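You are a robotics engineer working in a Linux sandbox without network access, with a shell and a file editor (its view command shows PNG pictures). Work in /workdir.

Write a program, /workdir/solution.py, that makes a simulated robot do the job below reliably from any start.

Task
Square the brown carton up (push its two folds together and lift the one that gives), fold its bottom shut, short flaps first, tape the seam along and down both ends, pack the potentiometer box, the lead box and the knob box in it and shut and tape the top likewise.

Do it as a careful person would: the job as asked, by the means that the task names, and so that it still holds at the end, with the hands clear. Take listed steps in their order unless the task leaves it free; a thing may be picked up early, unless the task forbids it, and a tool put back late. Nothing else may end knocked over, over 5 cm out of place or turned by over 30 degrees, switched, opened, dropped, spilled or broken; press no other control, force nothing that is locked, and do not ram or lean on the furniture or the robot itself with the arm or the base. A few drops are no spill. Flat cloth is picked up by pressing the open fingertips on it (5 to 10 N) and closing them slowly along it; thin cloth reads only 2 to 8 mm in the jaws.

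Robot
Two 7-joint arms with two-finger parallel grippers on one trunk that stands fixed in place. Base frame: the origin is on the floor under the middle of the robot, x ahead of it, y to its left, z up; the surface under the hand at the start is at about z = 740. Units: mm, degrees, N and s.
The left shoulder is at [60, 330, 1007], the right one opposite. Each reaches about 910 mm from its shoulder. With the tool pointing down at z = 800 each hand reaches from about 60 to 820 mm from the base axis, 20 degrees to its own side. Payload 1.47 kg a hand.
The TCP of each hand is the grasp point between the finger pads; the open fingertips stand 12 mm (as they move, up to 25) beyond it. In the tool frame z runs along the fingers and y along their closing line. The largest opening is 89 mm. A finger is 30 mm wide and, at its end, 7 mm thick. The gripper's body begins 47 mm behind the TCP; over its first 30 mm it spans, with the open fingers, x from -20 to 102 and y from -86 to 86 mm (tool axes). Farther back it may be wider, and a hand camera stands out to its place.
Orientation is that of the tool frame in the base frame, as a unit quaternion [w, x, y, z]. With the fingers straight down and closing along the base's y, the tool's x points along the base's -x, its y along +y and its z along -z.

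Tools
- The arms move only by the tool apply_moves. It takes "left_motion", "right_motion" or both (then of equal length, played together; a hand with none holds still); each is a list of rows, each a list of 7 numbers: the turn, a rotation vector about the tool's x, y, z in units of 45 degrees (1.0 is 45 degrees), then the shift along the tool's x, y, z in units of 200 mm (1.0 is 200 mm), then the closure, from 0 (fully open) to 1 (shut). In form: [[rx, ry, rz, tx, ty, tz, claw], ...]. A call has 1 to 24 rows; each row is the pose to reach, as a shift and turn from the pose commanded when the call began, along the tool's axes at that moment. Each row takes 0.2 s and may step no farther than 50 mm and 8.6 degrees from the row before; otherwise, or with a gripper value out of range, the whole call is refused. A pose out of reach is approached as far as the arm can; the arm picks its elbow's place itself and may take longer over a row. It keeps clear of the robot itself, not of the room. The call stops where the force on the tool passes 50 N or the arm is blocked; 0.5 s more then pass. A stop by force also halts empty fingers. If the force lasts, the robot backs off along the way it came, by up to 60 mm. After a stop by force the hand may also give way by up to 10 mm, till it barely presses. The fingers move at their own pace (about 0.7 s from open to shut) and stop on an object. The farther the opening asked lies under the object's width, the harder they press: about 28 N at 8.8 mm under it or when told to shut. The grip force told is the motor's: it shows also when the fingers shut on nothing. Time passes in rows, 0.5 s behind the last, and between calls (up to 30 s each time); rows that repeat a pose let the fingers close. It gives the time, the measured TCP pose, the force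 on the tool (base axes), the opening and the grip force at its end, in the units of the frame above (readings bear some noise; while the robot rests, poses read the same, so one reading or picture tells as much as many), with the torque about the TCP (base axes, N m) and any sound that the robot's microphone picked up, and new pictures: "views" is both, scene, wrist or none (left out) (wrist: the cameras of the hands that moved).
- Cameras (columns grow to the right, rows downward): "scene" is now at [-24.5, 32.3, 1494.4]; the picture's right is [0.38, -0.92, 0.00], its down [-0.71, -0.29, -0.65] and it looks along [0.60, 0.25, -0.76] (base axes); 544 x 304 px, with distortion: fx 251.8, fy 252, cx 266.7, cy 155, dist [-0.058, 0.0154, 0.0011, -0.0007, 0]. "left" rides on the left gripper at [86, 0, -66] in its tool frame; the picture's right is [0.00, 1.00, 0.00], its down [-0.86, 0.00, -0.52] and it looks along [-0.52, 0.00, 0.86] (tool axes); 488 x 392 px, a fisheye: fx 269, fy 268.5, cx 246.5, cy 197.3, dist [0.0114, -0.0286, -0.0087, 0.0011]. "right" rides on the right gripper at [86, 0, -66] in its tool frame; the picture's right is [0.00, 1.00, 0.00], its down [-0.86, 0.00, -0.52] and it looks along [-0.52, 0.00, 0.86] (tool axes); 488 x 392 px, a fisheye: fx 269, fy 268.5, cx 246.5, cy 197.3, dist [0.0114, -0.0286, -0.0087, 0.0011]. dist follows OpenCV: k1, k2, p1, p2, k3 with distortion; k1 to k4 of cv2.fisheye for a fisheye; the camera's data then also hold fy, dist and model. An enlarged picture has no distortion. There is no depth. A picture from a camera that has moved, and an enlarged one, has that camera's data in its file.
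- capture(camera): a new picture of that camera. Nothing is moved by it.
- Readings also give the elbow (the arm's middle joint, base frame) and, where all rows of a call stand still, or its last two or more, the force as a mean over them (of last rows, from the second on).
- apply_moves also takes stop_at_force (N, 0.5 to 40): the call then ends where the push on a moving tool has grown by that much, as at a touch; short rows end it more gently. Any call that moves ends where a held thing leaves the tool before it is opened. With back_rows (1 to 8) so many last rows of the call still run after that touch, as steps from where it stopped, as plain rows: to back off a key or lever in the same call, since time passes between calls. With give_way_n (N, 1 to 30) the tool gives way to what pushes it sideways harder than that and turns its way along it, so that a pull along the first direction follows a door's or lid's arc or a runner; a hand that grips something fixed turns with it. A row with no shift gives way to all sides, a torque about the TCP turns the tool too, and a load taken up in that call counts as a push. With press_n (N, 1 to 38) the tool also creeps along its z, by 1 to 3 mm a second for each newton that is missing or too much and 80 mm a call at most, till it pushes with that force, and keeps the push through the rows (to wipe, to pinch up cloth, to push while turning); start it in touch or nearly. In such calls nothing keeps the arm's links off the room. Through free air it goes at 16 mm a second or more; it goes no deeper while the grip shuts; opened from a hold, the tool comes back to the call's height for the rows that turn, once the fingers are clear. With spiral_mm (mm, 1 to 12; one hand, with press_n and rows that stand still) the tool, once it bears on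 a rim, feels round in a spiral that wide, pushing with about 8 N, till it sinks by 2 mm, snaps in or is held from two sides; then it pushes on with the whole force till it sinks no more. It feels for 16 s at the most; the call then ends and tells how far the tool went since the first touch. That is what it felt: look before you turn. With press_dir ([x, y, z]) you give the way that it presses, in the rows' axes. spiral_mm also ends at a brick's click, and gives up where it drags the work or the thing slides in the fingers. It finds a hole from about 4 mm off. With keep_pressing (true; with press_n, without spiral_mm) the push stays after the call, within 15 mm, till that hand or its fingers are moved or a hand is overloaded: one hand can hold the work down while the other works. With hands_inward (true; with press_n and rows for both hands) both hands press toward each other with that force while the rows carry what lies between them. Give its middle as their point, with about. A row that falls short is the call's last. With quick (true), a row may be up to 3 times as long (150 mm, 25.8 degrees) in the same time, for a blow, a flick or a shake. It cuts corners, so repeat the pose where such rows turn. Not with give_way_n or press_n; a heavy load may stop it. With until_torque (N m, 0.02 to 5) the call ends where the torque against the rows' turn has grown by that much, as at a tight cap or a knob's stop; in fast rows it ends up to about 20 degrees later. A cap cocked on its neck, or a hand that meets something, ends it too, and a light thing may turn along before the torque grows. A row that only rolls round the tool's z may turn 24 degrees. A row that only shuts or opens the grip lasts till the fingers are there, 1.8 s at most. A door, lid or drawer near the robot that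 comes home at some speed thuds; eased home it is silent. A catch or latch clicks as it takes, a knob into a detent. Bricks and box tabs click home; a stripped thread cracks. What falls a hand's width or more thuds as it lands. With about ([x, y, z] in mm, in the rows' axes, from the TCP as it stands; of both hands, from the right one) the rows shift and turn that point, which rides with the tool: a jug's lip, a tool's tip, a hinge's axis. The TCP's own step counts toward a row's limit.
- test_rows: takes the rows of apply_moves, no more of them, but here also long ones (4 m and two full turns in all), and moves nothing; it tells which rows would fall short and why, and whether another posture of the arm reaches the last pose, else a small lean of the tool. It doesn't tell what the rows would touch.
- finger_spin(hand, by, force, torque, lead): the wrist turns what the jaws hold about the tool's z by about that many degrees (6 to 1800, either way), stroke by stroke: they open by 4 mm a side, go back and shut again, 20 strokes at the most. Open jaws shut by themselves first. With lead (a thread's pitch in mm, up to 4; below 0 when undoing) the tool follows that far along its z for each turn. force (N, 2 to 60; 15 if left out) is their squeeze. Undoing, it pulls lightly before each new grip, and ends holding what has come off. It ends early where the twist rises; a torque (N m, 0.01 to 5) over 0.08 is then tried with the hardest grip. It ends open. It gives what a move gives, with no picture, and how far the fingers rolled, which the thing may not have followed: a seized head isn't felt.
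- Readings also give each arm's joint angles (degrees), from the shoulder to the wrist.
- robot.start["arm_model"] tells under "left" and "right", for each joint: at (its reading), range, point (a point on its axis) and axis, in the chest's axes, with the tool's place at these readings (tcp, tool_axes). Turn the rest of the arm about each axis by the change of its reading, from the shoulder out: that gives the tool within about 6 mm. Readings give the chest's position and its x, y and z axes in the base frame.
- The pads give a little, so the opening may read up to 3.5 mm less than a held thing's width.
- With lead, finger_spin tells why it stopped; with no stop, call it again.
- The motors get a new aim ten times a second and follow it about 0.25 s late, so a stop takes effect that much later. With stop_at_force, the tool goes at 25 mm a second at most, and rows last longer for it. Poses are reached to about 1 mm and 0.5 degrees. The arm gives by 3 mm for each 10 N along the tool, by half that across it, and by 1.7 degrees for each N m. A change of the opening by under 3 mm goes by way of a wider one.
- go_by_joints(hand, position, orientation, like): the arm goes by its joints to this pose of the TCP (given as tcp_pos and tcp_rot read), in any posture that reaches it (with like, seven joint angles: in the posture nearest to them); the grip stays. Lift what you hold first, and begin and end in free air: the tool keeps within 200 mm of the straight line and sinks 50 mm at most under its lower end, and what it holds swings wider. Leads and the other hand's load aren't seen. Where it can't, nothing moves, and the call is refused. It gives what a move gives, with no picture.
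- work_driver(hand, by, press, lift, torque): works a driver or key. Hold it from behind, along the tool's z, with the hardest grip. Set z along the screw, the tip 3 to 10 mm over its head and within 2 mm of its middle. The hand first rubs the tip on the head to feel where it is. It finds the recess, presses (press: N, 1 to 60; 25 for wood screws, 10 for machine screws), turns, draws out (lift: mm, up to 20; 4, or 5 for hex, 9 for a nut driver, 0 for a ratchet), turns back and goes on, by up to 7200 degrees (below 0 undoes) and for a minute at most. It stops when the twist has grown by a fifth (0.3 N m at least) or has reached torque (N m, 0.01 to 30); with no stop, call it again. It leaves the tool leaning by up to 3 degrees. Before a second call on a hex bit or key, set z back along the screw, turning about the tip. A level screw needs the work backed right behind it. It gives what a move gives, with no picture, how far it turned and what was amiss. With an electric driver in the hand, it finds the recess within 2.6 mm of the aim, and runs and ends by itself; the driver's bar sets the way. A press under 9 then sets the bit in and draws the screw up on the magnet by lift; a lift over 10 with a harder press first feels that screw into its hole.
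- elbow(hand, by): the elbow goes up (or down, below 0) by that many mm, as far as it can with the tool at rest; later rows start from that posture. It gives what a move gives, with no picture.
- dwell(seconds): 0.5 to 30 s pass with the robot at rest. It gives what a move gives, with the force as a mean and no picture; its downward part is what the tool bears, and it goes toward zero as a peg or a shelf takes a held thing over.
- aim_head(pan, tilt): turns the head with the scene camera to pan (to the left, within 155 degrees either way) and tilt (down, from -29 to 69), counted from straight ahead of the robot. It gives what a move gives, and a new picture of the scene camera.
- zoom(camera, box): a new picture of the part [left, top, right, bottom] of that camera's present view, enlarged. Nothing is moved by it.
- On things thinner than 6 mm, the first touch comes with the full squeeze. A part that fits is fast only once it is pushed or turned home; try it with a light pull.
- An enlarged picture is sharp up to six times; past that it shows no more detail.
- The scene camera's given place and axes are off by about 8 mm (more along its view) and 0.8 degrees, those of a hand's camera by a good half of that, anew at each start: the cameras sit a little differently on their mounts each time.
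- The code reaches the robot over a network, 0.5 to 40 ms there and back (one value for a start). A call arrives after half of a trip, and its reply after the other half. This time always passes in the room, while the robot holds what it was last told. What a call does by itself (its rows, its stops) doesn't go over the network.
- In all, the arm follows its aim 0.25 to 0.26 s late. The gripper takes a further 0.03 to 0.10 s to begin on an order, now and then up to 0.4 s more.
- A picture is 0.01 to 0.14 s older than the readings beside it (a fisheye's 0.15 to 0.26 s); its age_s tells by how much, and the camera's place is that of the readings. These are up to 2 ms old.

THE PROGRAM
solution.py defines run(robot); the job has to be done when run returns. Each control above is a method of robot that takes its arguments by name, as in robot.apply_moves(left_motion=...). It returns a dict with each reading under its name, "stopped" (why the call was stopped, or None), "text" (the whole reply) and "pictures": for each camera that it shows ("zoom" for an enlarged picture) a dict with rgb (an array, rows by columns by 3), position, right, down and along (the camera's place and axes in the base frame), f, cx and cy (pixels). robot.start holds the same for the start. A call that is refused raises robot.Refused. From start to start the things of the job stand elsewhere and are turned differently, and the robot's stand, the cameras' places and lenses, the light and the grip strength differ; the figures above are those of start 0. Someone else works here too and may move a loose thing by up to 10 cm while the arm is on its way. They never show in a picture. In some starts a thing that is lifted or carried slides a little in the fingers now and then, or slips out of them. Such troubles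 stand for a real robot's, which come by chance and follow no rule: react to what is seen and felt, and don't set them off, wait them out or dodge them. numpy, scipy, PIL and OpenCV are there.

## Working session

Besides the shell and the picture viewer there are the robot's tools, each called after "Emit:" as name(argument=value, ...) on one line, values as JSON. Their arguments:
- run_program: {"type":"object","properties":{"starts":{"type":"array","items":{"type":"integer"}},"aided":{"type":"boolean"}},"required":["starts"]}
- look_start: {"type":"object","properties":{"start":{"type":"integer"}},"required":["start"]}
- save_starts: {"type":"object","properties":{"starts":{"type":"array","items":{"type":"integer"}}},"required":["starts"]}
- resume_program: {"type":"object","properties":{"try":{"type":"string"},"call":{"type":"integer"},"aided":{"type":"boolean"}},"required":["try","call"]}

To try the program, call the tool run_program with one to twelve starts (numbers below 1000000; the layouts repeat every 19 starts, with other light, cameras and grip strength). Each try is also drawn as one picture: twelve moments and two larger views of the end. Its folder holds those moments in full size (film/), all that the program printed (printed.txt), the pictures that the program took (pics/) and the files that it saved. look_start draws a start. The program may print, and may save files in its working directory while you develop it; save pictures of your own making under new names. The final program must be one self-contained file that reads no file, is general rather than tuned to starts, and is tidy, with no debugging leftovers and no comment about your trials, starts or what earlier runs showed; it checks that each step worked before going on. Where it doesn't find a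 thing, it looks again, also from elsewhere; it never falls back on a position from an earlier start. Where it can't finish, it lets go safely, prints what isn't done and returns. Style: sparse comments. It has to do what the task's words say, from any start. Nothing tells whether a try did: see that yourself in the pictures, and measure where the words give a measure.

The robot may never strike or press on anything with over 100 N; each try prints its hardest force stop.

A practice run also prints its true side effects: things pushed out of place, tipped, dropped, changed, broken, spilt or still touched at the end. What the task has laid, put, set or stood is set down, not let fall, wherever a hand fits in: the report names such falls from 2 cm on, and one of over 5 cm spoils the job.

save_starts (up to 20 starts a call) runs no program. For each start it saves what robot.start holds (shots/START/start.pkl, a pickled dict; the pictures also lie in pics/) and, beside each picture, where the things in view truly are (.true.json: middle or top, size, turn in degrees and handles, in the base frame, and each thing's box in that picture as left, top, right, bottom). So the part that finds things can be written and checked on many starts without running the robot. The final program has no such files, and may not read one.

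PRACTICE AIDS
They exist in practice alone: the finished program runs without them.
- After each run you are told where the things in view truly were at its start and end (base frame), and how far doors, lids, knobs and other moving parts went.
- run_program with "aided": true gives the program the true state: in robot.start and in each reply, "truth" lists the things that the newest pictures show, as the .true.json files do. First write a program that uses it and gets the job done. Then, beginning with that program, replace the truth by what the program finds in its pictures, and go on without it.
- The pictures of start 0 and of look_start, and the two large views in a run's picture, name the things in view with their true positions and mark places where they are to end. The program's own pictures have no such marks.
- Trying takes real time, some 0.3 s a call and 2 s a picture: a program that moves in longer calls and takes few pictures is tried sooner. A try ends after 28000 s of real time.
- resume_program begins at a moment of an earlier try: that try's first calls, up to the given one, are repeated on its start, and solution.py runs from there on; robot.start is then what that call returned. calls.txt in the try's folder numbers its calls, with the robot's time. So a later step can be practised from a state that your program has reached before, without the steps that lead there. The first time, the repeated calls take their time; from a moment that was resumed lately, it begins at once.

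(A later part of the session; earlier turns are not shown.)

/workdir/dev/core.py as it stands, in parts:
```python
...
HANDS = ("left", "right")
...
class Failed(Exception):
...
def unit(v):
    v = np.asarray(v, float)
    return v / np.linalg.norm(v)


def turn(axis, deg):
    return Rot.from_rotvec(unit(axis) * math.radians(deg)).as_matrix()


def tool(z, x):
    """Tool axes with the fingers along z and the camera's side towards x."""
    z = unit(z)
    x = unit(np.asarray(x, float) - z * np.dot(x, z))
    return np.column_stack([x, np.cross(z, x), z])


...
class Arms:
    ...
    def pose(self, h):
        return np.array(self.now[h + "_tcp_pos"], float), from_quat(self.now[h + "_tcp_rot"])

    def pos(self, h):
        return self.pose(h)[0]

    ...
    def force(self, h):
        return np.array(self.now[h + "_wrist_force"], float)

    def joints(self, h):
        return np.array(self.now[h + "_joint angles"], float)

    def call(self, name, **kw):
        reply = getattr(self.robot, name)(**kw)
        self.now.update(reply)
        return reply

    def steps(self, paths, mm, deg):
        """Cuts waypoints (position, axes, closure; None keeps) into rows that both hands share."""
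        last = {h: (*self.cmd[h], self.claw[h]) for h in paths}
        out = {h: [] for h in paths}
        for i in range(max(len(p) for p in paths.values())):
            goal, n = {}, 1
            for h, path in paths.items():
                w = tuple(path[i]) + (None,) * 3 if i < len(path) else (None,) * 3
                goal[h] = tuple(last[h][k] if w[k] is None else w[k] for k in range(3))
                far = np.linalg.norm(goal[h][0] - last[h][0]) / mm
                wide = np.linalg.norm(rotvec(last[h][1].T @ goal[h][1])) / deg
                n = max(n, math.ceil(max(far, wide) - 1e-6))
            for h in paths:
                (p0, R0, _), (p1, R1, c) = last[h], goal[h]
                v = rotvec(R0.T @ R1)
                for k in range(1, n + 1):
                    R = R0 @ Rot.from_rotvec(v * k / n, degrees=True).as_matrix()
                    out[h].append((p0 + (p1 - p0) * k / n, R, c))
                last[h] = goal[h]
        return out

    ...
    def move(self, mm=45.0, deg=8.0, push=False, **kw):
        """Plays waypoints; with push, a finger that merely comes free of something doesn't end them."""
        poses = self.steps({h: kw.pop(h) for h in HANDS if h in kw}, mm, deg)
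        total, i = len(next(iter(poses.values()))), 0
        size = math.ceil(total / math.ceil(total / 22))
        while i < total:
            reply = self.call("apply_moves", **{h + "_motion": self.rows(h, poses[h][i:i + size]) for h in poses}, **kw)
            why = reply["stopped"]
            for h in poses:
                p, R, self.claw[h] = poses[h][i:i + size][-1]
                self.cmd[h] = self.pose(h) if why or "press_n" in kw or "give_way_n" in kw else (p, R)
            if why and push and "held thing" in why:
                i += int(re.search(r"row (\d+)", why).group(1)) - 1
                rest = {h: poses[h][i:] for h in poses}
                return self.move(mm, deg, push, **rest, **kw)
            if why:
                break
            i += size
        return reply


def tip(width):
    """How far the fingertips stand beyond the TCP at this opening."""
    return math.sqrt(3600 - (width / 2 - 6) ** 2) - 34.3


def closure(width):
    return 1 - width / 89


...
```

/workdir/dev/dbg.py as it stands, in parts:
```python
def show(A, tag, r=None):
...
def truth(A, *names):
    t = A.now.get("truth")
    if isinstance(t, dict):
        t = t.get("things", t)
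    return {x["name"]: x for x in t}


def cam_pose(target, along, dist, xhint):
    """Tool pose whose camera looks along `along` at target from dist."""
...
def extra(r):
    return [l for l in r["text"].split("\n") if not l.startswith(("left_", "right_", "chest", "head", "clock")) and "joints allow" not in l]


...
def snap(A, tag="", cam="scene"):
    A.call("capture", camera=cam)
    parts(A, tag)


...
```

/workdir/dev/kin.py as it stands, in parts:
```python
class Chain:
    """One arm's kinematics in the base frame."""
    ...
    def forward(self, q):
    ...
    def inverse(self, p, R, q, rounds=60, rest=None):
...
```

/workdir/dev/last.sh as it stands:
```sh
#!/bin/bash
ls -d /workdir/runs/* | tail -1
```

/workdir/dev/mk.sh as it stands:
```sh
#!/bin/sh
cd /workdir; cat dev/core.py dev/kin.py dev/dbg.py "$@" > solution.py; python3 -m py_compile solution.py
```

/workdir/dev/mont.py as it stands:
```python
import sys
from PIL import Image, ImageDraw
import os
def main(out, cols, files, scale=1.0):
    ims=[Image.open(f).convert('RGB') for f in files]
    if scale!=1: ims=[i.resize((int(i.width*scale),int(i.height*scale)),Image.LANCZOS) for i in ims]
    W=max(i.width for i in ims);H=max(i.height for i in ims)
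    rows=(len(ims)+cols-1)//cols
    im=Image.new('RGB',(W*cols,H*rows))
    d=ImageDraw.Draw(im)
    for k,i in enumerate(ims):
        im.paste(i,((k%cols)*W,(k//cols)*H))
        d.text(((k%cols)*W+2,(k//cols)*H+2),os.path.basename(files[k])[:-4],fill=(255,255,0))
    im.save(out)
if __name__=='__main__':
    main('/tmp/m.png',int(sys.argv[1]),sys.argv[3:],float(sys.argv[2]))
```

```bash
cd /workdir
python3 - <<'E'
s=open('dev/core.py').read()
s=s.replace('''            why = reply["stopped"]
            for h in poses:
                p, R, self.claw[h] = poses[h][i:i + size][-1]
                self.cmd[h] = self.pose(h) if why or "press_n" in kw or "give_way_n" in kw else (p, R)
''','''            why, short = reply["stopped"], "out of reach" in reply["text"]
            for h in poses:
                p, R, self.claw[h] = poses[h][i:i + size][-1]
                self.cmd[h] = self.pose(h) if why or short or "press_n" in kw else (p, R)
            if short:
                raise Failed(re.search(r".*out of reach.*", reply["text"]).group(0))
''')
s=s.replace('''    def steps(self''','''    def sync(self, *hands):
        for h in hands or HANDS:
            self.cmd[h] = self.pose(h)

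    def steps(self''')
open('dev/core.py','w').write(s)
E
cat > dev/job.py <<'E'


def side_grip(point, n, d, width=60, lean=26):
    """Pose that lays the edges of both fingertips on a wall with outward normal n, coming along d."""
    c, s = math.cos(math.radians(lean)), math.sin(math.radians(lean))
    R = tool(c * d - s * n, n)
    return point - R @ [-15, 0, tip(width)], R, closure(width)


def glide(A, K, goals):
    """Takes hands to (position, axes, joints) along paths that are straight in their joints."""
    for _ in range(12):
        paths, far = {}, 0
        for h, (p, R, seed) in goals.items():
            q0 = A.joints(h)
            q1, miss = K[h].inverse(p, R, np.array(seed, float), rest=np.array(seed, float))
            if miss > 3:
                raise Failed(f"the {h} hand can't reach {np.round(p)}")
            paths[h] = q0, q1
            far = max(far, np.abs(q1 - q0).max())
        A.sync(*goals)
        if far < 25:
            break
        n = math.ceil(far / 7)
        A.move(**{h: [K[h].forward(q0 + (q1 - q0) * k / n)[:2] for k in range(1, min(n, 10) + 1)] for h, (q0, q1) in paths.items()})
        if n <= 10:
            A.sync(*goals)
            break
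    return A.move(**{h: [g[:2]] for h, g in goals.items()})


def carry(A, K, c, n, half, d, path, width=60):
    """Squeezes the carton between two walls and takes it through (centre, turn) waypoints."""
    sides = {"left": n, "right": -n}
    def grips(gap, centre=c, Q=np.eye(3), back=0):
        return {h: [side_grip(centre + Q @ (m * (half + gap) - d * back), Q @ m, Q @ d, width)] for h, m in sides.items()}
    up = grips(30, c + 110 * Z)
    r = A.move(**up); show(A, "up", r); print(A.joints("left"), A.joints("right"))
    A.sync()
    r = A.move(**grips(25)); show(A, "down", r)
    A.sync()
    r = A.move(**grips(2), mm=5)
    gap = 2
    for _ in range(6):
        gap -= 2
        r = A.move(**{h: g * 3 for h, g in grips(gap).items()}); show(A, "gap %d" % gap, r)
        if (A.force("left") - A.force("right")) @ n / 2 > 9:
            break
    for centre, Q in path:
        pass
    ways = [grips(gap, centre, Q) for centre, Q in path]
    for i in range(0, len(ways), 4):
        r = A.move(**{h: [w[h][0] for w in ways[i:i + 4]] for h in HANDS}, mm=20); show(A, "way", r)
    print(A.joints("left"), A.joints("right"))
    snap(A, "held")
    r = A.move(**grips(25, centre, Q), mm=8)
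    r = A.move(**grips(35, centre + 110 * Z, Q)); show(A, "off", r)
    snap(A, "free")
E
cat > dev/e1.py <<'E'


def true_carton(A):
    T = truth(A)
    out = {k[13:]: (t["centre"], t.get("now")) for k, t in T.items() if k.startswith("brown carton")}
    print(out)
    return T


def run(robot):
    A = Arms(robot)
    K = {h: Chain(robot.start, h) for h in HANDS}
    A.claw["right"] = closure(60)
    A.move(right=[(A.pos("right") + 30 * Z,), (A.pos("right") + 120 * Z - 100 * Y,)], push=True)
    snap(A); T = true_carton(A)
    c = (np.array(T["brown carton"]["centre"]) + T["brown carton back wall"]["centre"]) / 2
    n = turn(Z, T["brown carton"]["yaw"] + 90) @ Y
    w = np.cross(n, Z)
    d = unit(w - Z)
    end = np.array([470, 40, 740 + 125.5])
    path = [(c + 40 * Z, np.eye(3))]
    for t in np.linspace(0, 1, 12)[1:]:
        path.append(((c + (end - c) * t) * [1, 1, 0] + (740 + 146 + 15 - 25 * (1 - t) ** 3) * Z, turn(n, 90 * t)))
    path += [(end + 6 * Z, turn(n, 90)), (end + 2 * Z, turn(n, 90)), (end, turn(n, 90))]
    carry(A, K, c, n, 112, d, path)
    true_carton(A)
E
dev/mk.sh dev/job.py dev/e1.py
```

```text
(no output)
```

Emit:
resume_program(try="013_start17", call=39, aided=true)

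```text
start 17: the program crashed; ended at 65 s after 2 calls; force stops 1, the hardest at 58 N; side effects: none; picture: runs/022_start17/film.png
truly, at the start (base frame, mm): brown carton middle [468.0, 87.0, 742.0], turned -90.0 degrees; potentiometer box middle [353.0, 400.0, 760.0], turned 176.0 degrees; brown carton inside top [423.0, 87.0, 818.0], turned -90.0 degrees; lead box middle [492.0, 354.0, 760.0], turned 102.0 degrees; knob box middle [649.0, 271.0, 760.0], turned 50.0 degrees; brown carton back wall middle [468.0, -62.0, 751.0], turned to 178.0 degrees (shut 90.0, open 0.0); brown carton back bottom flap middle [379.0, -62.0, 751.0], turned to 0.0 degrees (shut 90.0, open 0.0); brown carton back top flap middle [557.0, -62.0, 751.0], turned to 0.0 degrees (shut 90.0, open 0.0); brown carton left wall middle [468.0, 123.0, 748.0], turned to 2.0 degrees (shut 90.0, open 0.0); brown carton front bottom flap middle [379.0, 87.0, 742.0], turned to 0.0 degrees (shut 90.0, open 0.0); brown carton front top flap middle [557.0, 87.0, 742.0], turned to 0.0 degrees (shut 90.0, open 0.0); brown carton left bottom flap middle [383.0, 123.0, 748.0], turned to 0.0 degrees (shut 90.0, open 0.0); brown carton left top flap middle [553.0, 123.0, 748.0], turned to 0.0 degrees (shut 90.0, open 0.0); red tape gun middle [497.0, -324.0, 769.0], turned 10.0 degrees; carton leaflet middle [847.0, 13.0, 873.0], turned -90.0 degrees
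truly, at the end (base frame, mm): brown carton middle [452.0, 107.0, 742.0], turned -88.0 degrees; potentiometer box middle [353.0, 400.0, 760.0], turned 176.0 degrees; brown carton inside top [407.0, 106.0, 818.0], turned -88.0 degrees; lead box middle [492.0, 354.0, 760.0], turned 102.0 degrees; knob box middle [654.0, 277.0, 760.0], turned 47.0 degrees; brown carton left wall middle [448.0, 218.0, 819.0], turned to 89.4 degrees (shut 90.0, open 0.0); brown carton left top flap middle [533.0, 220.0, 819.0], turned to 1.0 degrees (shut 90.0, open 0.0); brown carton left bottom flap middle [364.0, 216.0, 819.0], turned to 0.0 degrees (shut 90.0, open 0.0); brown carton right wall middle [455.0, -5.0, 819.0], turned to 89.4 degrees (shut 90.0, open 0.0); brown carton right top flap middle [540.0, -3.0, 818.0], turned to -0.0 degrees (shut 90.0, open 0.0); brown carton back wall middle [452.0, 106.0, 895.0], turned to 90.6 degrees (shut 90.0, open 0.0); brown carton right bottom flap middle [370.0, -8.0, 818.0], turned to -0.0 degrees (shut 90.0, open 0.0); brown carton back top flap middle [540.0, 108.0, 895.0], turned to 0.0 degrees (shut 90.0, open 0.0); brown carton back bottom flap middle [363.0, 103.0, 895.0], turned to 0.0 degrees (shut 90.0, open 0.0); brown carton front top flap middle [540.0, 110.0, 742.0], turned to 0.2 degrees (shut 90.0, open 0.0); red tape gun middle [497.0, -324.0, 769.0], turned 10.0 degrees
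truly, parts that move: brown carton back wall turns from 90 (shut) to 0 (open) degrees: 178 at the start, 45 to 178 on the way, 90.6 at the end; brown carton back bottom flap turns from 90 (shut) to 0 (open) degrees: 0 at the start, 0 to 0 on the way, 0 at the end; brown carton back top flap turns from 90 (shut) to 0 (open) degrees: 0 at the start, 0 to 0 on the way, 0 at the end; brown carton left wall turns from 90 (shut) to 0 (open) degrees: 2 at the start, 2 to 135.1 on the way, 89.4 at the end; brown carton front bottom flap turns from 90 (shut) to 0 (open) degrees: 0 at the start, 0 to 0.4 on the way, 0.4 at the end; brown carton front top flap turns from 90 (shut) to 0 (open) degrees: 0 at the start, 0 to 0.2 on the way, 0.2 at the end; brown carton left bottom flap turns from 90 (shut) to 0 (open) degrees: 0 at the start, 0 to 0 on the way, 0 at the end; brown carton left top flap turns from 90 (shut) to 0 (open) degrees: 0 at the start, 0 to 1.3 on the way, 1 at the end
 Bbf=0 Btf=0 bw=91 fbf=0 ftf=0 lbf=0 ltf=1 lw=89 rbf=-0 carton [452.0, 107.0, 742.0] yaw -88.0 tilt 0 z [740.0, 743.0]
Traceback (most recent call last):
  File "solution.py", line 357, in run
    snap(A); T = true_carton(A)
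                 ~~~~~~~~~~~^^^
  File "solution.py", line 347, in true_carton
    out = {k[13:]: (t["centre"], t.get("now")) for k, t in T.items() if k.startswith("brown carton")}
                    ~^^^^^^^^^^
KeyError: 'centre'
```

```bash
cd /workdir; sed -i 's/if k.startswith("brown carton")}/if k.startswith("brown carton") and "centre" in t}/; s/carry(A, K, c, n, 112/carry(A, K, c, n, 113/' dev/e1.py; dev/mk.sh dev/job.py dev/e1.py
```

```text
(no output)
```

Emit:
resume_program(try="013_start17", call=39, aided=true)

```text
start 17: the program ran to its end; ended at 85 s after 16 calls; force stops 0; side effects: none; picture: runs/023_start17/film.png
truly, at the start (base frame, mm): brown carton middle [468.0, 87.0, 742.0], turned -90.0 degrees; potentiometer box middle [353.0, 400.0, 760.0], turned 176.0 degrees; brown carton inside top [423.0, 87.0, 818.0], turned -90.0 degrees; lead box middle [492.0, 354.0, 760.0], turned 102.0 degrees; knob box middle [649.0, 271.0, 760.0], turned 50.0 degrees; brown carton back wall middle [468.0, -62.0, 751.0], turned to 178.0 degrees (shut 90.0, open 0.0); brown carton back bottom flap middle [379.0, -62.0, 751.0], turned to 0.0 degrees (shut 90.0, open 0.0); brown carton back top flap middle [557.0, -62.0, 751.0], turned to 0.0 degrees (shut 90.0, open 0.0); brown carton left wall middle [468.0, 123.0, 748.0], turned to 2.0 degrees (shut 90.0, open 0.0); brown carton front bottom flap middle [379.0, 87.0, 742.0], turned to 0.0 degrees (shut 90.0, open 0.0); brown carton front top flap middle [557.0, 87.0, 742.0], turned to 0.0 degrees (shut 90.0, open 0.0); brown carton left bottom flap middle [383.0, 123.0, 748.0], turned to 0.0 degrees (shut 90.0, open 0.0); brown carton left top flap middle [553.0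, 123.0, 748.0], turned to 0.0 degrees (shut 90.0, open 0.0); red tape gun middle [497.0, -324.0, 769.0], turned 10.0 degrees; carton leaflet middle [847.0, 13.0, 873.0], turned -90.0 degrees
truly, at the end (base frame, mm): brown carton middle [394.0, 35.0, 866.0], turned -88.0 degrees; potentiometer box middle [353.0, 400.0, 760.0], turned 176.0 degrees; brown carton inside top [471.0, 37.0, 911.0], turned -88.0 degrees; lead box middle [492.0, 354.0, 760.0], turned 102.0 degrees; knob box middle [654.0, 277.0, 760.0], turned 47.0 degrees; brown carton left bottom flap middle [468.0, 150.0, 951.0], turned to 0.0 degrees (shut 90.0, open 0.0); brown carton right bottom flap middle [474.0, -74.0, 951.0], turned to -0.0 degrees (shut 90.0, open 0.0); brown carton right wall middle [474.0, -74.0, 866.0], turned to 90.6 degrees (shut 90.0, open 0.0); brown carton left wall middle [468.0, 150.0, 866.0], turned to 90.6 degrees (shut 90.0, open 0.0); brown carton back bottom flap middle [548.0, 41.0, 955.0], turned to 0.0 degrees (shut 90.0, open 0.0); brown carton front bottom flap middle [394.0, 35.0, 955.0], turned to 0.4 degrees (shut 90.0, open 0.0); brown carton right top flap middle [474.0, -74.0, 782.0], turned to -0.0 degrees (shut 90.0, open 0.0); brown carton left top flap middle [468.0, 149.0, 782.0], turned to 1.0 degrees (shut 90.0, open 0.0); brown carton back wall middle [548.0, 41.0, 866.0], turned to 89.4 degrees (shut 90.0, open 0.0); brown carton back top flap middle [547.0, 41.0, 778.0], turned to 0.5 degrees (shut 90.0, open 0.0); brown carton front top flap middle [394.0, 35.0, 778.0], turned to 0.6 degrees (shut 90.0, open 0.0)
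truly, parts that move: brown carton back wall turns from 90 (shut) to 0 (open) degrees: 178 at the start, 88.5 to 178 on the way, 89.4 at the end; brown carton back bottom flap turns from 90 (shut) to 0 (open) degrees: 0 at the start, 0 to 0 on the way, 0 at the end; brown carton back top flap turns from 90 (shut) to 0 (open) degrees: 0 at the start, 0 to 0.8 on the way, 0.5 at the end; brown carton left wall turns from 90 (shut) to 0 (open) degrees: 2 at the start, 2 to 91.5 on the way, 90.6 at the end; brown carton front bottom flap turns from 90 (shut) to 0 (open) degrees: 0 at the start, 0 to 0.4 on the way, 0.4 at the end; brown carton front top flap turns from 90 (shut) to 0 (open) degrees: 0 at the start, 0 to 0.6 on the way, 0.6 at the end; brown carton left bottom flap turns from 90 (shut) to 0 (open) degrees: 0 at the start, 0 to 0 on the way, 0 at the end; brown carton left top flap turns from 90 (shut) to 0 (open) degrees: 0 at the start, 0 to 1 on the way, 1 at the end
65.3  91.6  24.5   7.8] [  9.8  -8.5  29.4 137.8 156.2   0.7 -37.9]
down t=69.6 | l p=[437.6, 270.0, 826.6] e=[-0.3, 3.3, -0.4]/0.2 F=[0.5, -0.1, 0.0] w=60.0 | r p=[449.3, -52.5, 826.9] e=[0.2, 1.8, -0.1]/0.3 F=[-0.8, -1.0, -0.1] w=60.0
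gap 0 t=72.6 | l p=[438.9, 241.1, 826.8] e=[0.1, -0.6, -0.2]/0.3 F=[0.3, 3.9, 0.2] w=60.0 | r p=[448.7, -30.8, 827.3] e=[0.5, -1.5, 0.3]/0.1 F=[1.2, -4.4, 1.4] w=60.0
gap -2 t=73.7 | l p=[439.3, 240.3, 826.8] e=[0.5, 0.6, -0.2]/0.5 F=[-0.9, 8.9, 0.7] w=60.0 | r p=[448.7, -31.3, 827.3] e=[0.5, -4.0, 0.3]/0.4 F=[0.7, -7.7, 2.1] w=60.0
gap -4 t=74.8 | l p=[439.3, 239.5, 826.9] e=[0.4, 1.8, -0.1]/0.7 F=[-2.3, 11.9, 0.9] w=60.2 | r p=[448.8, -31.9, 827.2] e=[0.7, -6.6, 0.2]/0.7 F=[1.1, -10.8, 3.7] w=60.4
way t=77.2 | l p=[449.2, 221.4, 900.1] e=[1.1, 1.7, -2.5]/0.4 F=[-1.3, 10.1, -1.3] w=60.2 | r p=[459.5, -50.1, 900.6] e=[2.2, -6.8, -2.0]/0.6 F=[0.3, -10.1, -0.8] w=59.9
way t=79.3 | l p=[462.5, 198.1, 910.9] e=[1.1, 2.4, -0.6]/0.4 F=[-0.9, 10.0, 0.0] w=60.2 | r p=[471.9, -73.4, 911.2] e=[1.3, -6.2, -0.3]/0.6 F=[0.0, -10.5, -0.5] w=59.9
way t=81.5 | l p=[475.0, 174.6, 909.1] e=[1.1, 2.8, -0.4]/0.6 F=[-0.3, 10.8, 0.5] w=60.0 | r p=[485.4, -96.9, 909.1] e=[2.3, -5.7, -0.4]/0.7 F=[0.1, -11.7, 0.9] w=59.9
way t=82.8 | l p=[475.9, 173.8, 874.5] e=[2.0, 2.0, 0.5]/0.4 F=[-1.2, 10.4, 3.9] w=60.2 | r p=[484.5, -97.8, 875.3] e=[1.4, -6.6, 1.3]/0.7 F=[0.3, -9.7, 1.5] w=59.9
[ -7.1  31.8  13.6  97.1  24.9  91.8 101.7] [ 35.8  40.9 -32.2  86.7  46.9 104.4  92.8]
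held Bbf=0 Btf=1 bw=89 fbf=0 ftf=0 lbf=0 ltf=1 lw=91 rbf=-0 rtf=-0 rw=91 carton [395.0, 34.0, 867.0] yaw -88.0 tilt 90 z [816.0, 918.0]
off t=85.2 | l p=[471.9, 207.5, 985.2] e=[-0.6, -3.2, 1.2]/0.3 F=[1.1, -0.5, 0.4] w=60.3 | r p=[486.0, -131.6, 984.0] e=[1.6, -1.4, -0.0]/0.4 F=[-1.0, 0.0, -0.4] w=59.9
free Bbf=0 Btf=0 bw=89 fbf=0 ftf=1 lbf=0 ltf=1 lw=91 rbf=-0 rtf=-0 rw=91 carton [394.0, 35.0, 866.0] yaw -88.0 tilt 90 z [816.0, 917.0]
{'': ([394.0, 35.0, 866.0], None), 'left bottom flap': ([468.0, 150.0, 951.0], 0.0), 'right bottom flap': ([474.0, -74.0, 951.0], -0.0), 'right wall': ([474.0, -74.0, 866.0], 90.6), 'left wall': ([468.0, 150.0, 866.0], 90.6), 'back bottom flap': ([548.0, 41.0, 955.0], 0.0), 'front bottom flap': ([394.0, 35.0, 955.0], 0.4), 'right top flap': ([474.0, -74.0, 782.0], -0.0), 'left top flap': ([468.0, 149.0, 782.0], 1.0), 'back wall': ([548.0, 41.0, 866.0], 89.4), 'back top flap': ([547.0, 41.0, 778.0], 0.5), 'front top flap': ([394.0, 35.0, 778.0], 0.6)}
```

```bash
cd /workdir; d=$(dev/last.sh); echo $d; cut -c1-260 $d/printed.txt | head -14; cp $d/film.png /tmp/m.png
```

```text
/workdir/runs/023_start17
 Bbf=0 Btf=0 bw=91 fbf=0 ftf=0 lbf=0 ltf=1 lw=89 rbf=-0 rtf=-0 rw=89 carton [452.0, 107.0, 742.0] yaw -88.0 tilt 0 z [740.0, 743.0]
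{'': ([452.0, 107.0, 742.0], None), 'left wall': ([448.0, 218.0, 819.0], 89.4), 'left top flap': ([533.0, 220.0, 819.0], 1.0), 'left bottom flap': ([364.0, 216.0, 819.0], 0.0), 'right wall': ([455.0, -5.0, 819.0], 89.4), 'right top flap': ([540.0, -3.0, 818.0]
up t=67.9 | l p=[437.0, 271.3, 937.6] e=[-0.7, -0.4, 0.6]/0.3 F=[0.0, -0.1, 0.7] w=60.0 | r p=[448.6, -61.2, 932.7] e=[-0.7, -2.0, -4.3]/0.6 F=[0.7, -0.4, 0.7] w=60.0
[ -3.  -34.    9.5 165.3  91.6  24.5   7.8] [  9.8  -8.5  29.4 137.8 156.2   0.7 -37.9]
down t=69.6 | l p=[437.6, 270.0, 826.6] e=[-0.3, 3.3, -0.4]/0.2 F=[0.5, -0.1, 0.0] w=60.0 | r p=[449.3, -52.5, 826.9] e=[0.2, 1.8, -0.1]/0.3 F=[-0.8, -1.0, -0.1] w=60.0
gap 0 t=72.6 | l p=[438.9, 241.1, 826.8] e=[0.1, -0.6, -0.2]/0.3 F=[0.3, 3.9, 0.2] w=60.0 | r p=[448.7, -30.8, 827.3] e=[0.5, -1.5, 0.3]/0.1 F=[1.2, -4.4, 1.4] w=60.0
gap -2 t=73.7 | l p=[439.3, 240.3, 826.8] e=[0.5, 0.6, -0.2]/0.5 F=[-0.9, 8.9, 0.7] w=60.0 | r p=[448.7, -31.3, 827.3] e=[0.5, -4.0, 0.3]/0.4 F=[0.7, -7.7, 2.1] w=60.0
gap -4 t=74.8 | l p=[439.3, 239.5, 826.9] e=[0.4, 1.8, -0.1]/0.7 F=[-2.3, 11.9, 0.9] w=60.2 | r p=[448.8, -31.9, 827.2] e=[0.7, -6.6, 0.2]/0.7 F=[1.1, -10.8, 3.7] w=60.4
way t=77.2 | l p=[449.2, 221.4, 900.1] e=[1.1, 1.7, -2.5]/0.4 F=[-1.3, 10.1, -1.3] w=60.2 | r p=[459.5, -50.1, 900.6] e=[2.2, -6.8, -2.0]/0.6 F=[0.3, -10.1, -0.8] w=59.9
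way t=79.3 | l p=[462.5, 198.1, 910.9] e=[1.1, 2.4, -0.6]/0.4 F=[-0.9, 10.0, 0.0] w=60.2 | r p=[471.9, -73.4, 911.2] e=[1.3, -6.2, -0.3]/0.6 F=[0.0, -10.5, -0.5] w=59.9
way t=81.5 | l p=[475.0, 174.6, 909.1] e=[1.1, 2.8, -0.4]/0.6 F=[-0.3, 10.8, 0.5] w=60.0 | r p=[485.4, -96.9, 909.1] e=[2.3, -5.7, -0.4]/0.7 F=[0.1, -11.7, 0.9] w=59.9
way t=82.8 | l p=[475.9, 173.8, 874.5] e=[2.0, 2.0, 0.5]/0.4 F=[-1.2, 10.4, 3.9] w=60.2 | r p=[484.5, -97.8, 875.3] e=[1.4, -6.6, 1.3]/0.7 F=[0.3, -9.7, 1.5] w=59.9
[ -7.1  31.8  13.6  97.1  24.9  91.8 101.7] [ 35.8  40.9 -32.2  86.7  46.9 104.4  92.8]
held Bbf=0 Btf=1 bw=89 fbf=0 ftf=0 lbf=0 ltf=1 lw=91 rbf=-0 rtf=-0 rw=91 carton [395.0, 34.0, 867.0] yaw -88.0 tilt 90 z [816.0, 918.0]
```

View /tmp/m.png

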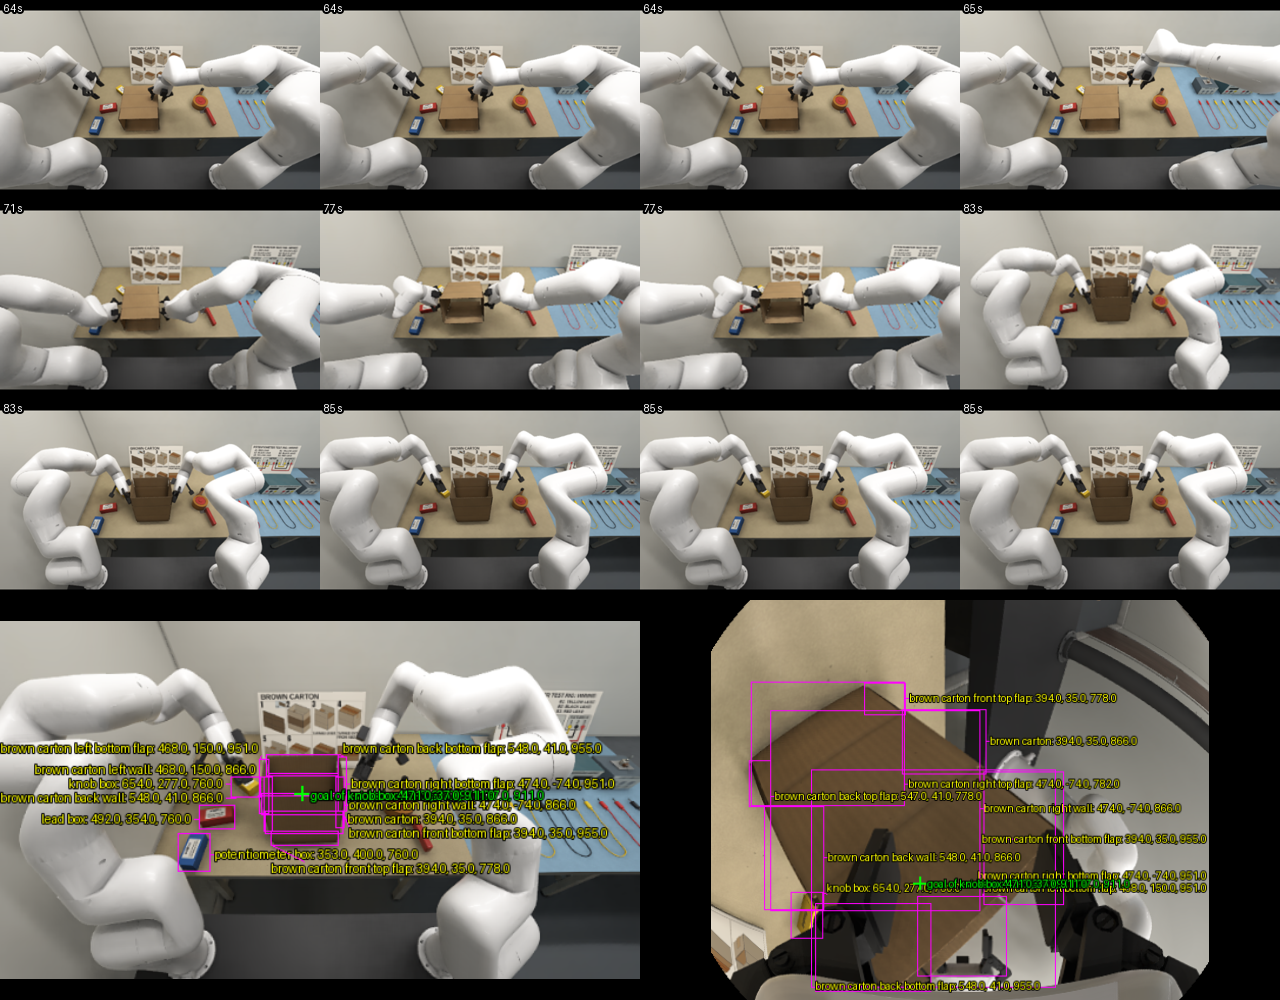

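```bash
cd /workdir
tail -2 runs/023_start17/calls.txt
cat >> dev/job.py <<'E'


def flap_touch(hinge, n, angle, r, lean=24, off=0.0):
    """Pose of a shut hand whose tip bears on the outside of a flap that is folded in by angle."""
    a, t = math.radians(angle), math.radians(lean)
    e, m = math.cos(a) * Z - math.sin(a) * n, math.sin(a) * Z + math.cos(a) * n
    R = tool(-math.cos(t) * Z - math.sin(t) * n, n)
    return hinge + r * e + (off + 1.75 + 15 * abs(math.cos(a + t))) * m - tip(0) * R[:, 2], R, 1.0
E
cat > dev/e1.py <<'E'


def true_carton(A):
    T = truth(A)
    print({k[13:]: (t["centre"], t.get("now")) for k, t in T.items() if k.startswith("brown carton") and "centre" in t and "flap" not in k})
    return T


def run(robot):
    A = Arms(robot)
    K = {h: Chain(robot.start, h) for h in HANDS}
    A.claw = {h: closure(60) for h in HANDS}
    c = np.array([471., 38, 866])
    n = turn(Z, 2) @ Y
    end = np.array([475, 30, 866.])
    path = [(c + 15 * Z, np.eye(3))]
    for t in np.linspace(0, 1, 12)[1:]:
        path.append((c + (end - c) * t + 15 * Z, turn(Z, -92 * t)))
    path += [(end + 5 * Z, turn(Z, -92)), (end, turn(Z, -92))]
    carry(A, K, c, n, 113.7, -Z, path)
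    T = true_carton(A)
    c = (np.array(T["brown carton"]["centre"]) + T["brown carton back wall"]["centre"]) / 2
    for n, half, z, r, angles in ((X, 112, 47, 50, (30, 60, 90, 110, 125, 135)), (Y, 77, 51, 42, (30, 60, 80, 90))):
        sides = {"left": n, "right": -n}
        def touch(a, off=0, up=0):
            return {h: flap_touch(c + half * m + (z + up) * Z, m, a, r + 10 * max(0, 1 - a / 60), off=off) for h, m in sides.items()}
        def go(*ws, **kw):
            return A.move(**{h: [w[h] for w in ws] for h in HANDS}, **kw)
        A.sync()
        go(touch(0, 40, 60)); A.sync(); go(touch(0, 15)); A.sync()
        last = 0
        for a in angles:
            rr = go(*[touch(b) for b in np.linspace(last, a, 5)], touch(a), touch(a), push=True); show(A, "flap %d" % a, rr); snap(A); print(extra(rr))
            last = a
        go(touch(a, 0, 40), touch(a, 0, 130), push=True); snap(A, "REST"); A.call("dwell", seconds=10); snap(A, "10s")
    true_carton(A)
E
dev/mk.sh dev/job.py dev/e1.py
```

```text
54 85.2 s apply_moves
55 85.2 s capture
```

Emit:
resume_program(try="023_start17", call=55, aided=true)

```text
start 17: the program crashed; ended at 100 s after 10 calls; force stops 0; side effects: carton right is still touched; carton left is still touched; picture: runs/024_start17/film.png
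truly, at the start (base frame, mm): brown carton middle [468.0, 87.0, 742.0], turned -90.0 degrees; potentiometer box middle [353.0, 400.0, 760.0], turned 176.0 degrees; brown carton inside top [423.0, 87.0, 818.0], turned -90.0 degrees; lead box middle [492.0, 354.0, 760.0], turned 102.0 degrees; knob box middle [649.0, 271.0, 760.0], turned 50.0 degrees; brown carton back wall middle [468.0, -62.0, 751.0], turned to 178.0 degrees (shut 90.0, open 0.0); brown carton back bottom flap middle [379.0, -62.0, 751.0], turned to 0.0 degrees (shut 90.0, open 0.0); brown carton back top flap middle [557.0, -62.0, 751.0], turned to 0.0 degrees (shut 90.0, open 0.0); brown carton left wall middle [468.0, 123.0, 748.0], turned to 2.0 degrees (shut 90.0, open 0.0); brown carton front bottom flap middle [379.0, 87.0, 742.0], turned to 0.0 degrees (shut 90.0, open 0.0); brown carton front top flap middle [557.0, 87.0, 742.0], turned to 0.0 degrees (shut 90.0, open 0.0); brown carton left bottom flap middle [383.0, 123.0, 748.0], turned to 0.0 degrees (shut 90.0, open 0.0); brown carton left top flap middle [553.0, 123.0, 748.0], turned to 0.0 degrees (shut 90.0, open 0.0); red tape gun middle [497.0, -324.0, 769.0], turned 10.0 degrees; carton leaflet middle [847.0, 13.0, 873.0], turned -90.0 degrees
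truly, at the end (base frame, mm): brown carton middle [459.0, 107.0, 882.0], turned -166.0 degrees; potentiometer box middle [353.0, 400.0, 760.0], turned 176.0 degrees; brown carton inside top [477.0, 33.0, 927.0], turned -166.0 degrees; lead box middle [492.0, 354.0, 760.0], turned 102.0 degrees; knob box middle [654.0, 277.0, 760.0], turned 47.0 degrees; brown carton left wall middle [586.0, 59.0, 883.0], turned to 90.1 degrees (shut 90.0, open 0.0); brown carton right wall middle [369.0, 7.0, 881.0], turned to 90.1 degrees (shut 90.0, open 0.0); brown carton right bottom flap middle [368.0, 6.0, 966.0], turned to -0.0 degrees (shut 90.0, open 0.0); brown carton left bottom flap middle [586.0, 58.0, 968.0], turned to 0.0 degrees (shut 90.0, open 0.0); brown carton left top flap middle [586.0, 59.0, 798.0], turned to 1.0 degrees (shut 90.0, open 0.0); brown carton right top flap middle [369.0, 7.0, 796.0], turned to -0.0 degrees (shut 90.0, open 0.0); brown carton back wall middle [496.0, -42.0, 882.0], turned to 89.9 degrees (shut 90.0, open 0.0); brown carton back bottom flap middle [495.0, -42.0, 970.0], turned to 0.0 degrees (shut 90.0, open 0.0); brown carton front bottom flap middle [459.0, 107.0, 971.0], turned to 0.4 degrees (shut 90.0, open 0.0); brown carton back top flap middle [496.0, -41.0, 793.0], turned to 0.8 degrees (shut 90.0, open 0.0); brown carton front top flap middle [460.0, 108.0, 794.0], turned to 0.3 degrees (shut 90.0, open 0.0)
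truly, parts that move: brown carton back wall turns from 90 (shut) to 0 (open) degrees: 178 at the start, 88.5 to 178 on the way, 89.9 at the end; brown carton back bottom flap turns from 90 (shut) to 0 (open) degrees: 0 at the start, 0 to 0 on the way, 0 at the end; brown carton back top flap turns from 90 (shut) to 0 (open) degrees: 0 at the start, 0 to 0.8 on the way, 0.8 at the end; brown carton left wall turns from 90 (shut) to 0 (open) degrees: 2 at the start, 2 to 91.5 on the way, 90.1 at the end; brown carton front bottom flap turns from 90 (shut) to 0 (open) degrees: 0 at the start, 0 to 0.4 on the way, 0.4 at the end; brown carton front top flap turns from 90 (shut) to 0 (open) degrees: 0 at the start, 0 to 0.6 on the way, 0.3 at the end; brown carton left bottom flap turns from 90 (shut) to 0 (open) degrees: 0 at the start, 0 to 0 on the way, 0 at the end; brown carton left top flap turns from 90 (shut) to 0 (open) degrees: 0 at the start, 0 to 1 on the way, 1 at the end
up t=87.0 | l p=[466.0, 203.9, 986.3] e=[0.8, -0.3, -1.7]/0.7 F=[0.2, -0.2, -0.3] w=60.0 | r p=[475.2, -127.9, 987.6] e=[-1.6, 0.3, -0.4]/0.7 F=[0.5, -0.6, -0.4] w=59.9
[ -8.9 -12.4  12.8 129.9  32.8  63.6  79.9] [ 48.9  -8.2 -32.4 125.5  25.6  57.4  91.2]
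down t=88.3 | l p=[464.8, 199.1, 878.7] e=[-0.6, -0.1, 0.7]/0.5 F=[0.0, 1.0, 0.1] w=60.0 | r p=[477.3, -124.5, 875.4] e=[0.7, -1.3, -2.6]/0.6 F=[-0.2, 1.1, -0.9] w=59.9
gap 0 t=90.9 | l p=[466.6, 174.9, 878.1] e=[0.4, 0.7, 0.1]/0.4 F=[0.0, 0.8, 0.0] w=60.0 | r p=[475.9, -98.4, 880.3] e=[0.1, -0.2, 2.3]/0.3 F=[0.1, -0.2, -0.7] w=59.9
gap -2 t=92.0 | l p=[467.1, 174.2, 877.3] e=[0.8, 2.0, -0.7]/0.4 F=[-0.9, 3.6, 1.2] w=60.5 | r p=[475.5, -98.1, 880.4] e=[-0.2, -1.9, 2.4]/0.1 F=[0.7, -2.9, 1.2] w=59.9
gap -4 t=93.2 | l p=[467.5, 174.5, 877.3] e=[1.1, 4.3, -0.7]/0.3 F=[-1.2, 6.7, 2.0] w=60.5 | r p=[476.8, -97.2, 881.0] e=[1.2, -3.0, 3.0]/0.3 F=[-0.3, -7.1, 0.7] w=59.9
gap -6 t=94.3 | l p=[468.3, 174.5, 877.4] e=[1.8, 6.3, -0.6]/0.5 F=[-0.7, 9.8, -0.1] w=60.5 | r p=[477.2, -97.0, 880.5] e=[1.7, -4.8, 2.5]/0.3 F=[-0.2, -8.8, 0.3] w=59.9
way t=96.3 | l p=[527.6, 162.2, 893.4] e=[4.4, 6.6, 0.4]/0.6 F=[3.4, 7.0, -0.4] w=60.3 | r p=[419.8, -87.5, 893.6] e=[-1.2, -3.5, 0.6]/0.3 F=[-3.6, -7.1, -1.1] w=59.9
way t=98.4 | l p=[587.4, 112.0, 893.5] e=[5.2, 7.3, 0.5]/0.7 F=[6.2, 4.9, -0.6] w=60.3 | r p=[361.5, -39.1, 893.7] e=[-3.4, -0.2, 0.7]/0.5 F=[-6.6, -4.4, -1.1] w=59.9
Traceback (most recent call last):
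  File "solution.py", line 370, in run
    carry(A, K, c, n, 113.7, -Z, path)
    ~~~~~^^^^^^^^^^^^^^^^^^^^^^^^^^^^^
  File "solution.py", line 337, in carry
    r = A.move(**{h: [w[h][0] for w in ways[i:i + 4]] for h in HANDS}, mm=20); show(A, "way", r)
  File "solution.py", line 114, in move
    raise Failed(re.search(r".*out of reach.*", reply["text"]).group(0))
<run_path>.Failed: right hand out of reach, approached as far as the arm can: row 5 (row 5: the arm would meet the robot's body; short by 3.0 mm and 2.0 degrees)
```

```bash
cd /workdir; d=$(dev/last.sh); echo $d; cut -c1-330 $d/printed.txt | grep -v '^\[\]' | grep -v "^way\|^gap"; python3 dev/mont.py 4 0.6 $d/film/*.png
```

```text
/workdir/runs/024_start17
up t=87.0 | l p=[466.0, 203.9, 986.3] e=[0.8, -0.3, -1.7]/0.7 F=[0.2, -0.2, -0.3] w=60.0 | r p=[475.2, -127.9, 987.6] e=[-1.6, 0.3, -0.4]/0.7 F=[0.5, -0.6, -0.4] w=59.9
[ -8.9 -12.4  12.8 129.9  32.8  63.6  79.9] [ 48.9  -8.2 -32.4 125.5  25.6  57.4  91.2]
down t=88.3 | l p=[464.8, 199.1, 878.7] e=[-0.6, -0.1, 0.7]/0.5 F=[0.0, 1.0, 0.1] w=60.0 | r p=[477.3, -124.5, 875.4] e=[0.7, -1.3, -2.6]/0.6 F=[-0.2, 1.1, -0.9] w=59.9
Traceback (most recent call last):
  File "solution.py", line 370, in run
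    carry(A, K, c, n, 113.7, -Z, path)
    ~~~~~^^^^^^^^^^^^^^^^^^^^^^^^^^^^^
  File "solution.py", line 337, in carry
    r = A.move(**{h: [w[h][0] for w in ways[i:i + 4]] for h in HANDS}, mm=20); show(A, "way", r)
  File "solution.py", line 114, in move
    raise Failed(re.search(r".*out of reach.*", reply["text"]).group(0))
<run_path>.Failed: right hand out of reach, approached as far as the arm can: row 5 (row 5: the arm would meet the robot's body; short by 3.0 mm and 2.0 degrees)
```

View /tmp/m.png

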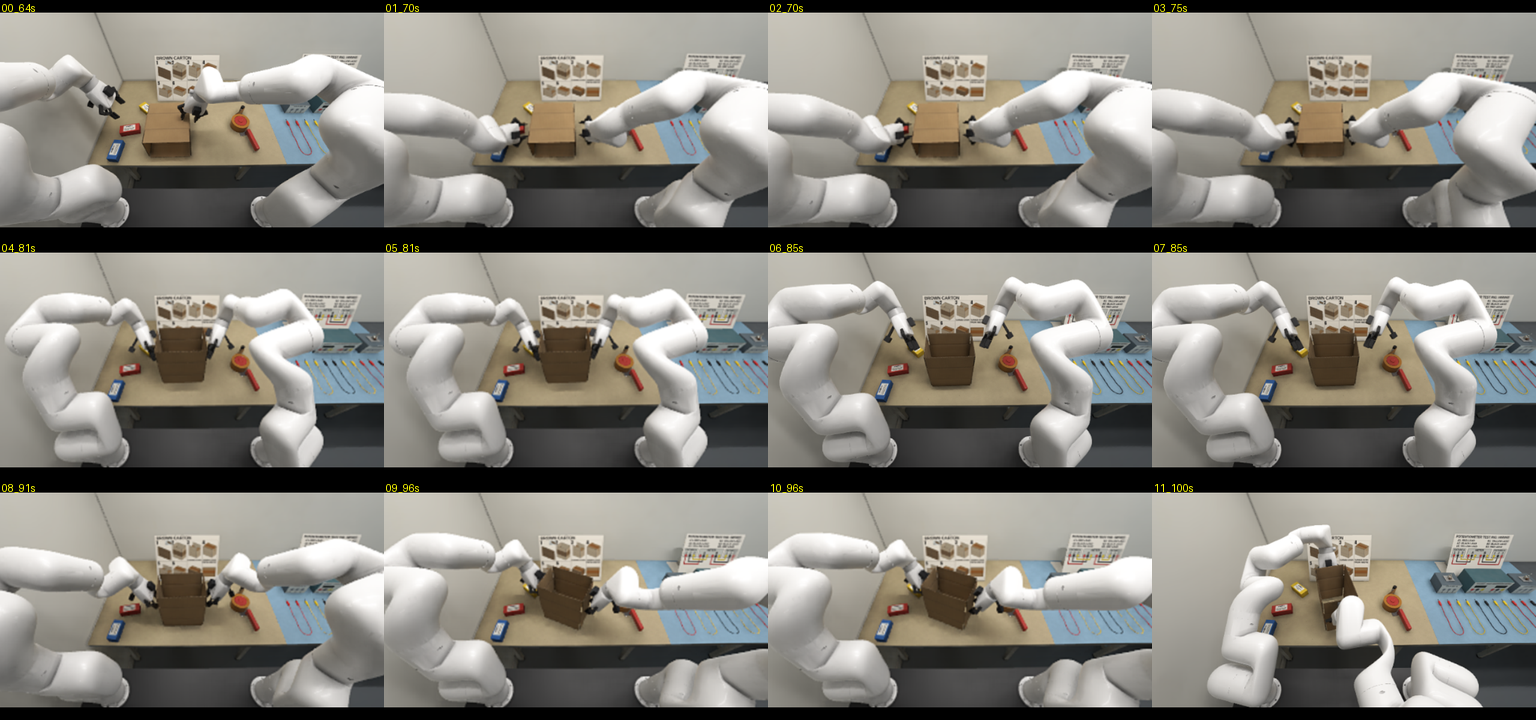

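```bash
cd /workdir; cp dev/e1.py dev/e_flaps.py; cat > dev/e2.py <<'E'


def run(robot):
    A = Arms(robot)
    K = {h: Chain(robot.start, h) for h in HANDS}
    for h in HANDS:
        print(h, A.joints(h), K[h].forward(A.joints(h))[2].round().tolist(), A.now[h + "_elbow"])
    A.claw = {h: closure(60) for h in HANDS}
    for h in HANDS:
        p, R = A.pose(h)
    A.move(left=[(A.pos("left") + 20 * X,), (A.pos("left") + 20 * X + 160 * Z,)], push=True)
    p, R = cam_pose(np.array([0., 0, 1200]), [-1, -0.1, 0.1], 620, -Z)
    for z in ([-1, -0.2, -0.6], [-1, -0.2, -0.2]):
        try:
            A.move(left=[(np.array([480., 150, 1100]), tool(z, [0, 0, -1]))], views="wrist")
        except Failed as e:
            print(e)
E
dev/mk.sh dev/job.py dev/e2.py; tail -1 runs/024_start17/calls.txt
```

```text
65 99.9 s apply_moves
```

Emit:
resume_program(try="024_start17", call=65)

```text
start 17: the program crashed; ended at 101 s after 1 calls; force stops 0; side effects: carton right is still touched; carton left is still touched; picture: runs/025_start17/film.png
truly, at the start (base frame, mm): brown carton middle [468.0, 87.0, 742.0], turned -90.0 degrees; potentiometer box middle [353.0, 400.0, 760.0], turned 176.0 degrees; brown carton inside top [423.0, 87.0, 818.0], turned -90.0 degrees; lead box middle [492.0, 354.0, 760.0], turned 102.0 degrees; knob box middle [649.0, 271.0, 760.0], turned 50.0 degrees; brown carton back wall middle [468.0, -62.0, 751.0], turned to 178.0 degrees (shut 90.0, open 0.0); brown carton back bottom flap middle [379.0, -62.0, 751.0], turned to 0.0 degrees (shut 90.0, open 0.0); brown carton back top flap middle [557.0, -62.0, 751.0], turned to 0.0 degrees (shut 90.0, open 0.0); brown carton left wall middle [468.0, 123.0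, 748.0], turned to 2.0 degrees (shut 90.0, open 0.0); brown carton front bottom flap middle [379.0, 87.0, 742.0], turned to 0.0 degrees (shut 90.0, open 0.0); brown carton front top flap middle [557.0, 87.0, 742.0], turned to 0.0 degrees (shut 90.0, open 0.0); brown carton left bottom flap middle [383.0, 123.0, 748.0], turned to 0.0 degrees (shut 90.0, open 0.0); brown carton left top flap middle [553.0, 123.0, 748.0], turned to 0.0 degrees (shut 90.0, open 0.0); red tape gun middle [497.0, -324.0, 769.0], turned 10.0 degrees; carton leaflet middle [847.0, 13.0, 873.0], turned -90.0 degrees
truly, at the end (base frame, mm): brown carton middle [467.0, 103.0, 866.0], turned -167.0 degrees; potentiometer box middle [353.0, 400.0, 760.0], turned 176.0 degrees; brown carton inside top [484.0, 28.0, 911.0], turned -167.0 degrees; lead box middle [492.0, 354.0, 760.0], turned 102.0 degrees; knob box middle [654.0, 277.0, 760.0], turned 47.0 degrees; brown carton left wall middle [593.0, 53.0, 866.0], turned to 89.8 degrees (shut 90.0, open 0.0); brown carton right wall middle [375.0, 3.0, 866.0], turned to 89.8 degrees (shut 90.0, open 0.0); brown carton right bottom flap middle [375.0, 3.0, 951.0], turned to -0.0 degrees (shut 90.0, open 0.0); brown carton left bottom flap middle [593.0, 53.0, 951.0], turned to 0.0 degrees (shut 90.0, open 0.0); brown carton left top flap middle [592.0, 53.0, 782.0], turned to 1.0 degrees (shut 90.0, open 0.0); brown carton right top flap middle [375.0, 3.0, 782.0], turned to -0.0 degrees (shut 90.0, open 0.0); brown carton back wall middle [501.0, -47.0, 866.0], turned to 90.2 degrees (shut 90.0, open 0.0); brown carton front bottom flap middle [467.0, 103.0, 955.0], turned to 0.4 degrees (shut 90.0, open 0.0); brown carton back bottom flap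 middle [501.0, -47.0, 955.0], turned to -0.0 degrees (shut 90.0, open 0.0); brown carton front top flap middle [467.0, 103.0, 778.0], turned to 0.4 degrees (shut 90.0, open 0.0); brown carton back top flap middle [501.0, -46.0, 778.0], turned to 0.8 degrees (shut 90.0, open 0.0)
truly, parts that move: brown carton back wall turns from 90 (shut) to 0 (open) degrees: 178 at the start, 89.1 to 178 on the way, 90.2 at the end; brown carton back bottom flap turns from 90 (shut) to 0 (open) degrees: 0 at the start, 0 to 0 on the way, -0 at the end; brown carton back top flap turns from 90 (shut) to 0 (open) degrees: 0 at the start, 0 to 0.8 on the way, 0.8 at the end; brown carton left wall turns from 90 (shut) to 0 (open) degrees: 2 at the start, 2 to 90.9 on the way, 89.8 at the end; brown carton front bottom flap turns from 90 (shut) to 0 (open) degrees: 0 at the start, 0 to 0.4 on the way, 0.4 at the end; brown carton front top flap turns from 90 (shut) to 0 (open) degrees: 0 at the start, 0 to 0.6 on the way, 0.4 at the end; brown carton left bottom flap turns from 90 (shut) to 0 (open) degrees: 0 at the start, 0 to 0 on the way, 0 at the end; brown carton left top flap turns from 90 (shut) to 0 (open) degrees: 0 at the start, 0 to 1 on the way, 1 at the end
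left [ 11.2  57.7  22.   43.5  -2.4 100.6  39.8] [[60.0, 330.0, 1007.0], [60.0, 330.0, 1007.0], [303.0, 282.0, 1164.0], [325.0, 258.0, 1122.0], [649.0, 125.0, 1143.0], [649.0, 125.0, 1143.0], [671.0, 79.0, 1030.0]] [326.3, 258.8, 1122.9]
right [-26.6 -60.3  80.2 143.7  66.   46.5 176.3] [[60.0, -330.0, 1007.0], [60.0, -330.0, 1007.0], [-168.0, -216.0, 1152.0], [-141.0, -172.0, 1160.0], [175.0, -38.0, 1085.0], [175.0, -38.0, 1085.0], [283.0, -16.0, 1030.0]] [-140.9, -170.7, 1158.3]
Traceback (most recent call last):
  File "solution.py", line 361, in run
    A.move(left=[(A.pos("left") + 20 * X,), (A.pos("left") + 20 * X + 160 * Z,)], push=True)
    ~~~~~~^^^^^^^^^^^^^^^^^^^^^^^^^^^^^^^^^^^^^^^^^^^^^^^^^^^^^^^^^^^^^^^^^^^^^^^^^^^^^^^^^^
  File "solution.py", line 114, in move
    raise Failed(re.search(r".*out of reach.*", reply["text"]).group(0))
<run_path>.Failed: left hand out of reach, approached as far as the arm can: row 1 (row 1: the arm is stretched; short by 8.0 mm and 0.0 degrees)
```

```bash
cd /workdir; d=$(dev/last.sh); python3 dev/mont.py 4 1 $d/pics/*left.png
```

```text
Traceback (most recent call last):
  File "/workdir/dev/mont.py", line 16, in <module>
    main('/tmp/m.png',int(sys.argv[1]),sys.argv[3:],float(sys.argv[2]))
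    ~~~~^^^^^^^^^^^^^^^^^^^^^^^^^^^^^^^^^^^^^^^^^^^^^^^^^^^^^^^^^^^^^^^
  File "/workdir/dev/mont.py", line 5, in main
    ims=[Image.open(f).convert('RGB') for f in files]
         ~~~~~~~~~~^^^
FileNotFoundError: [Errno 2] No such file or directory: '/workdir/runs/025_start17/pics/*left.png'
```

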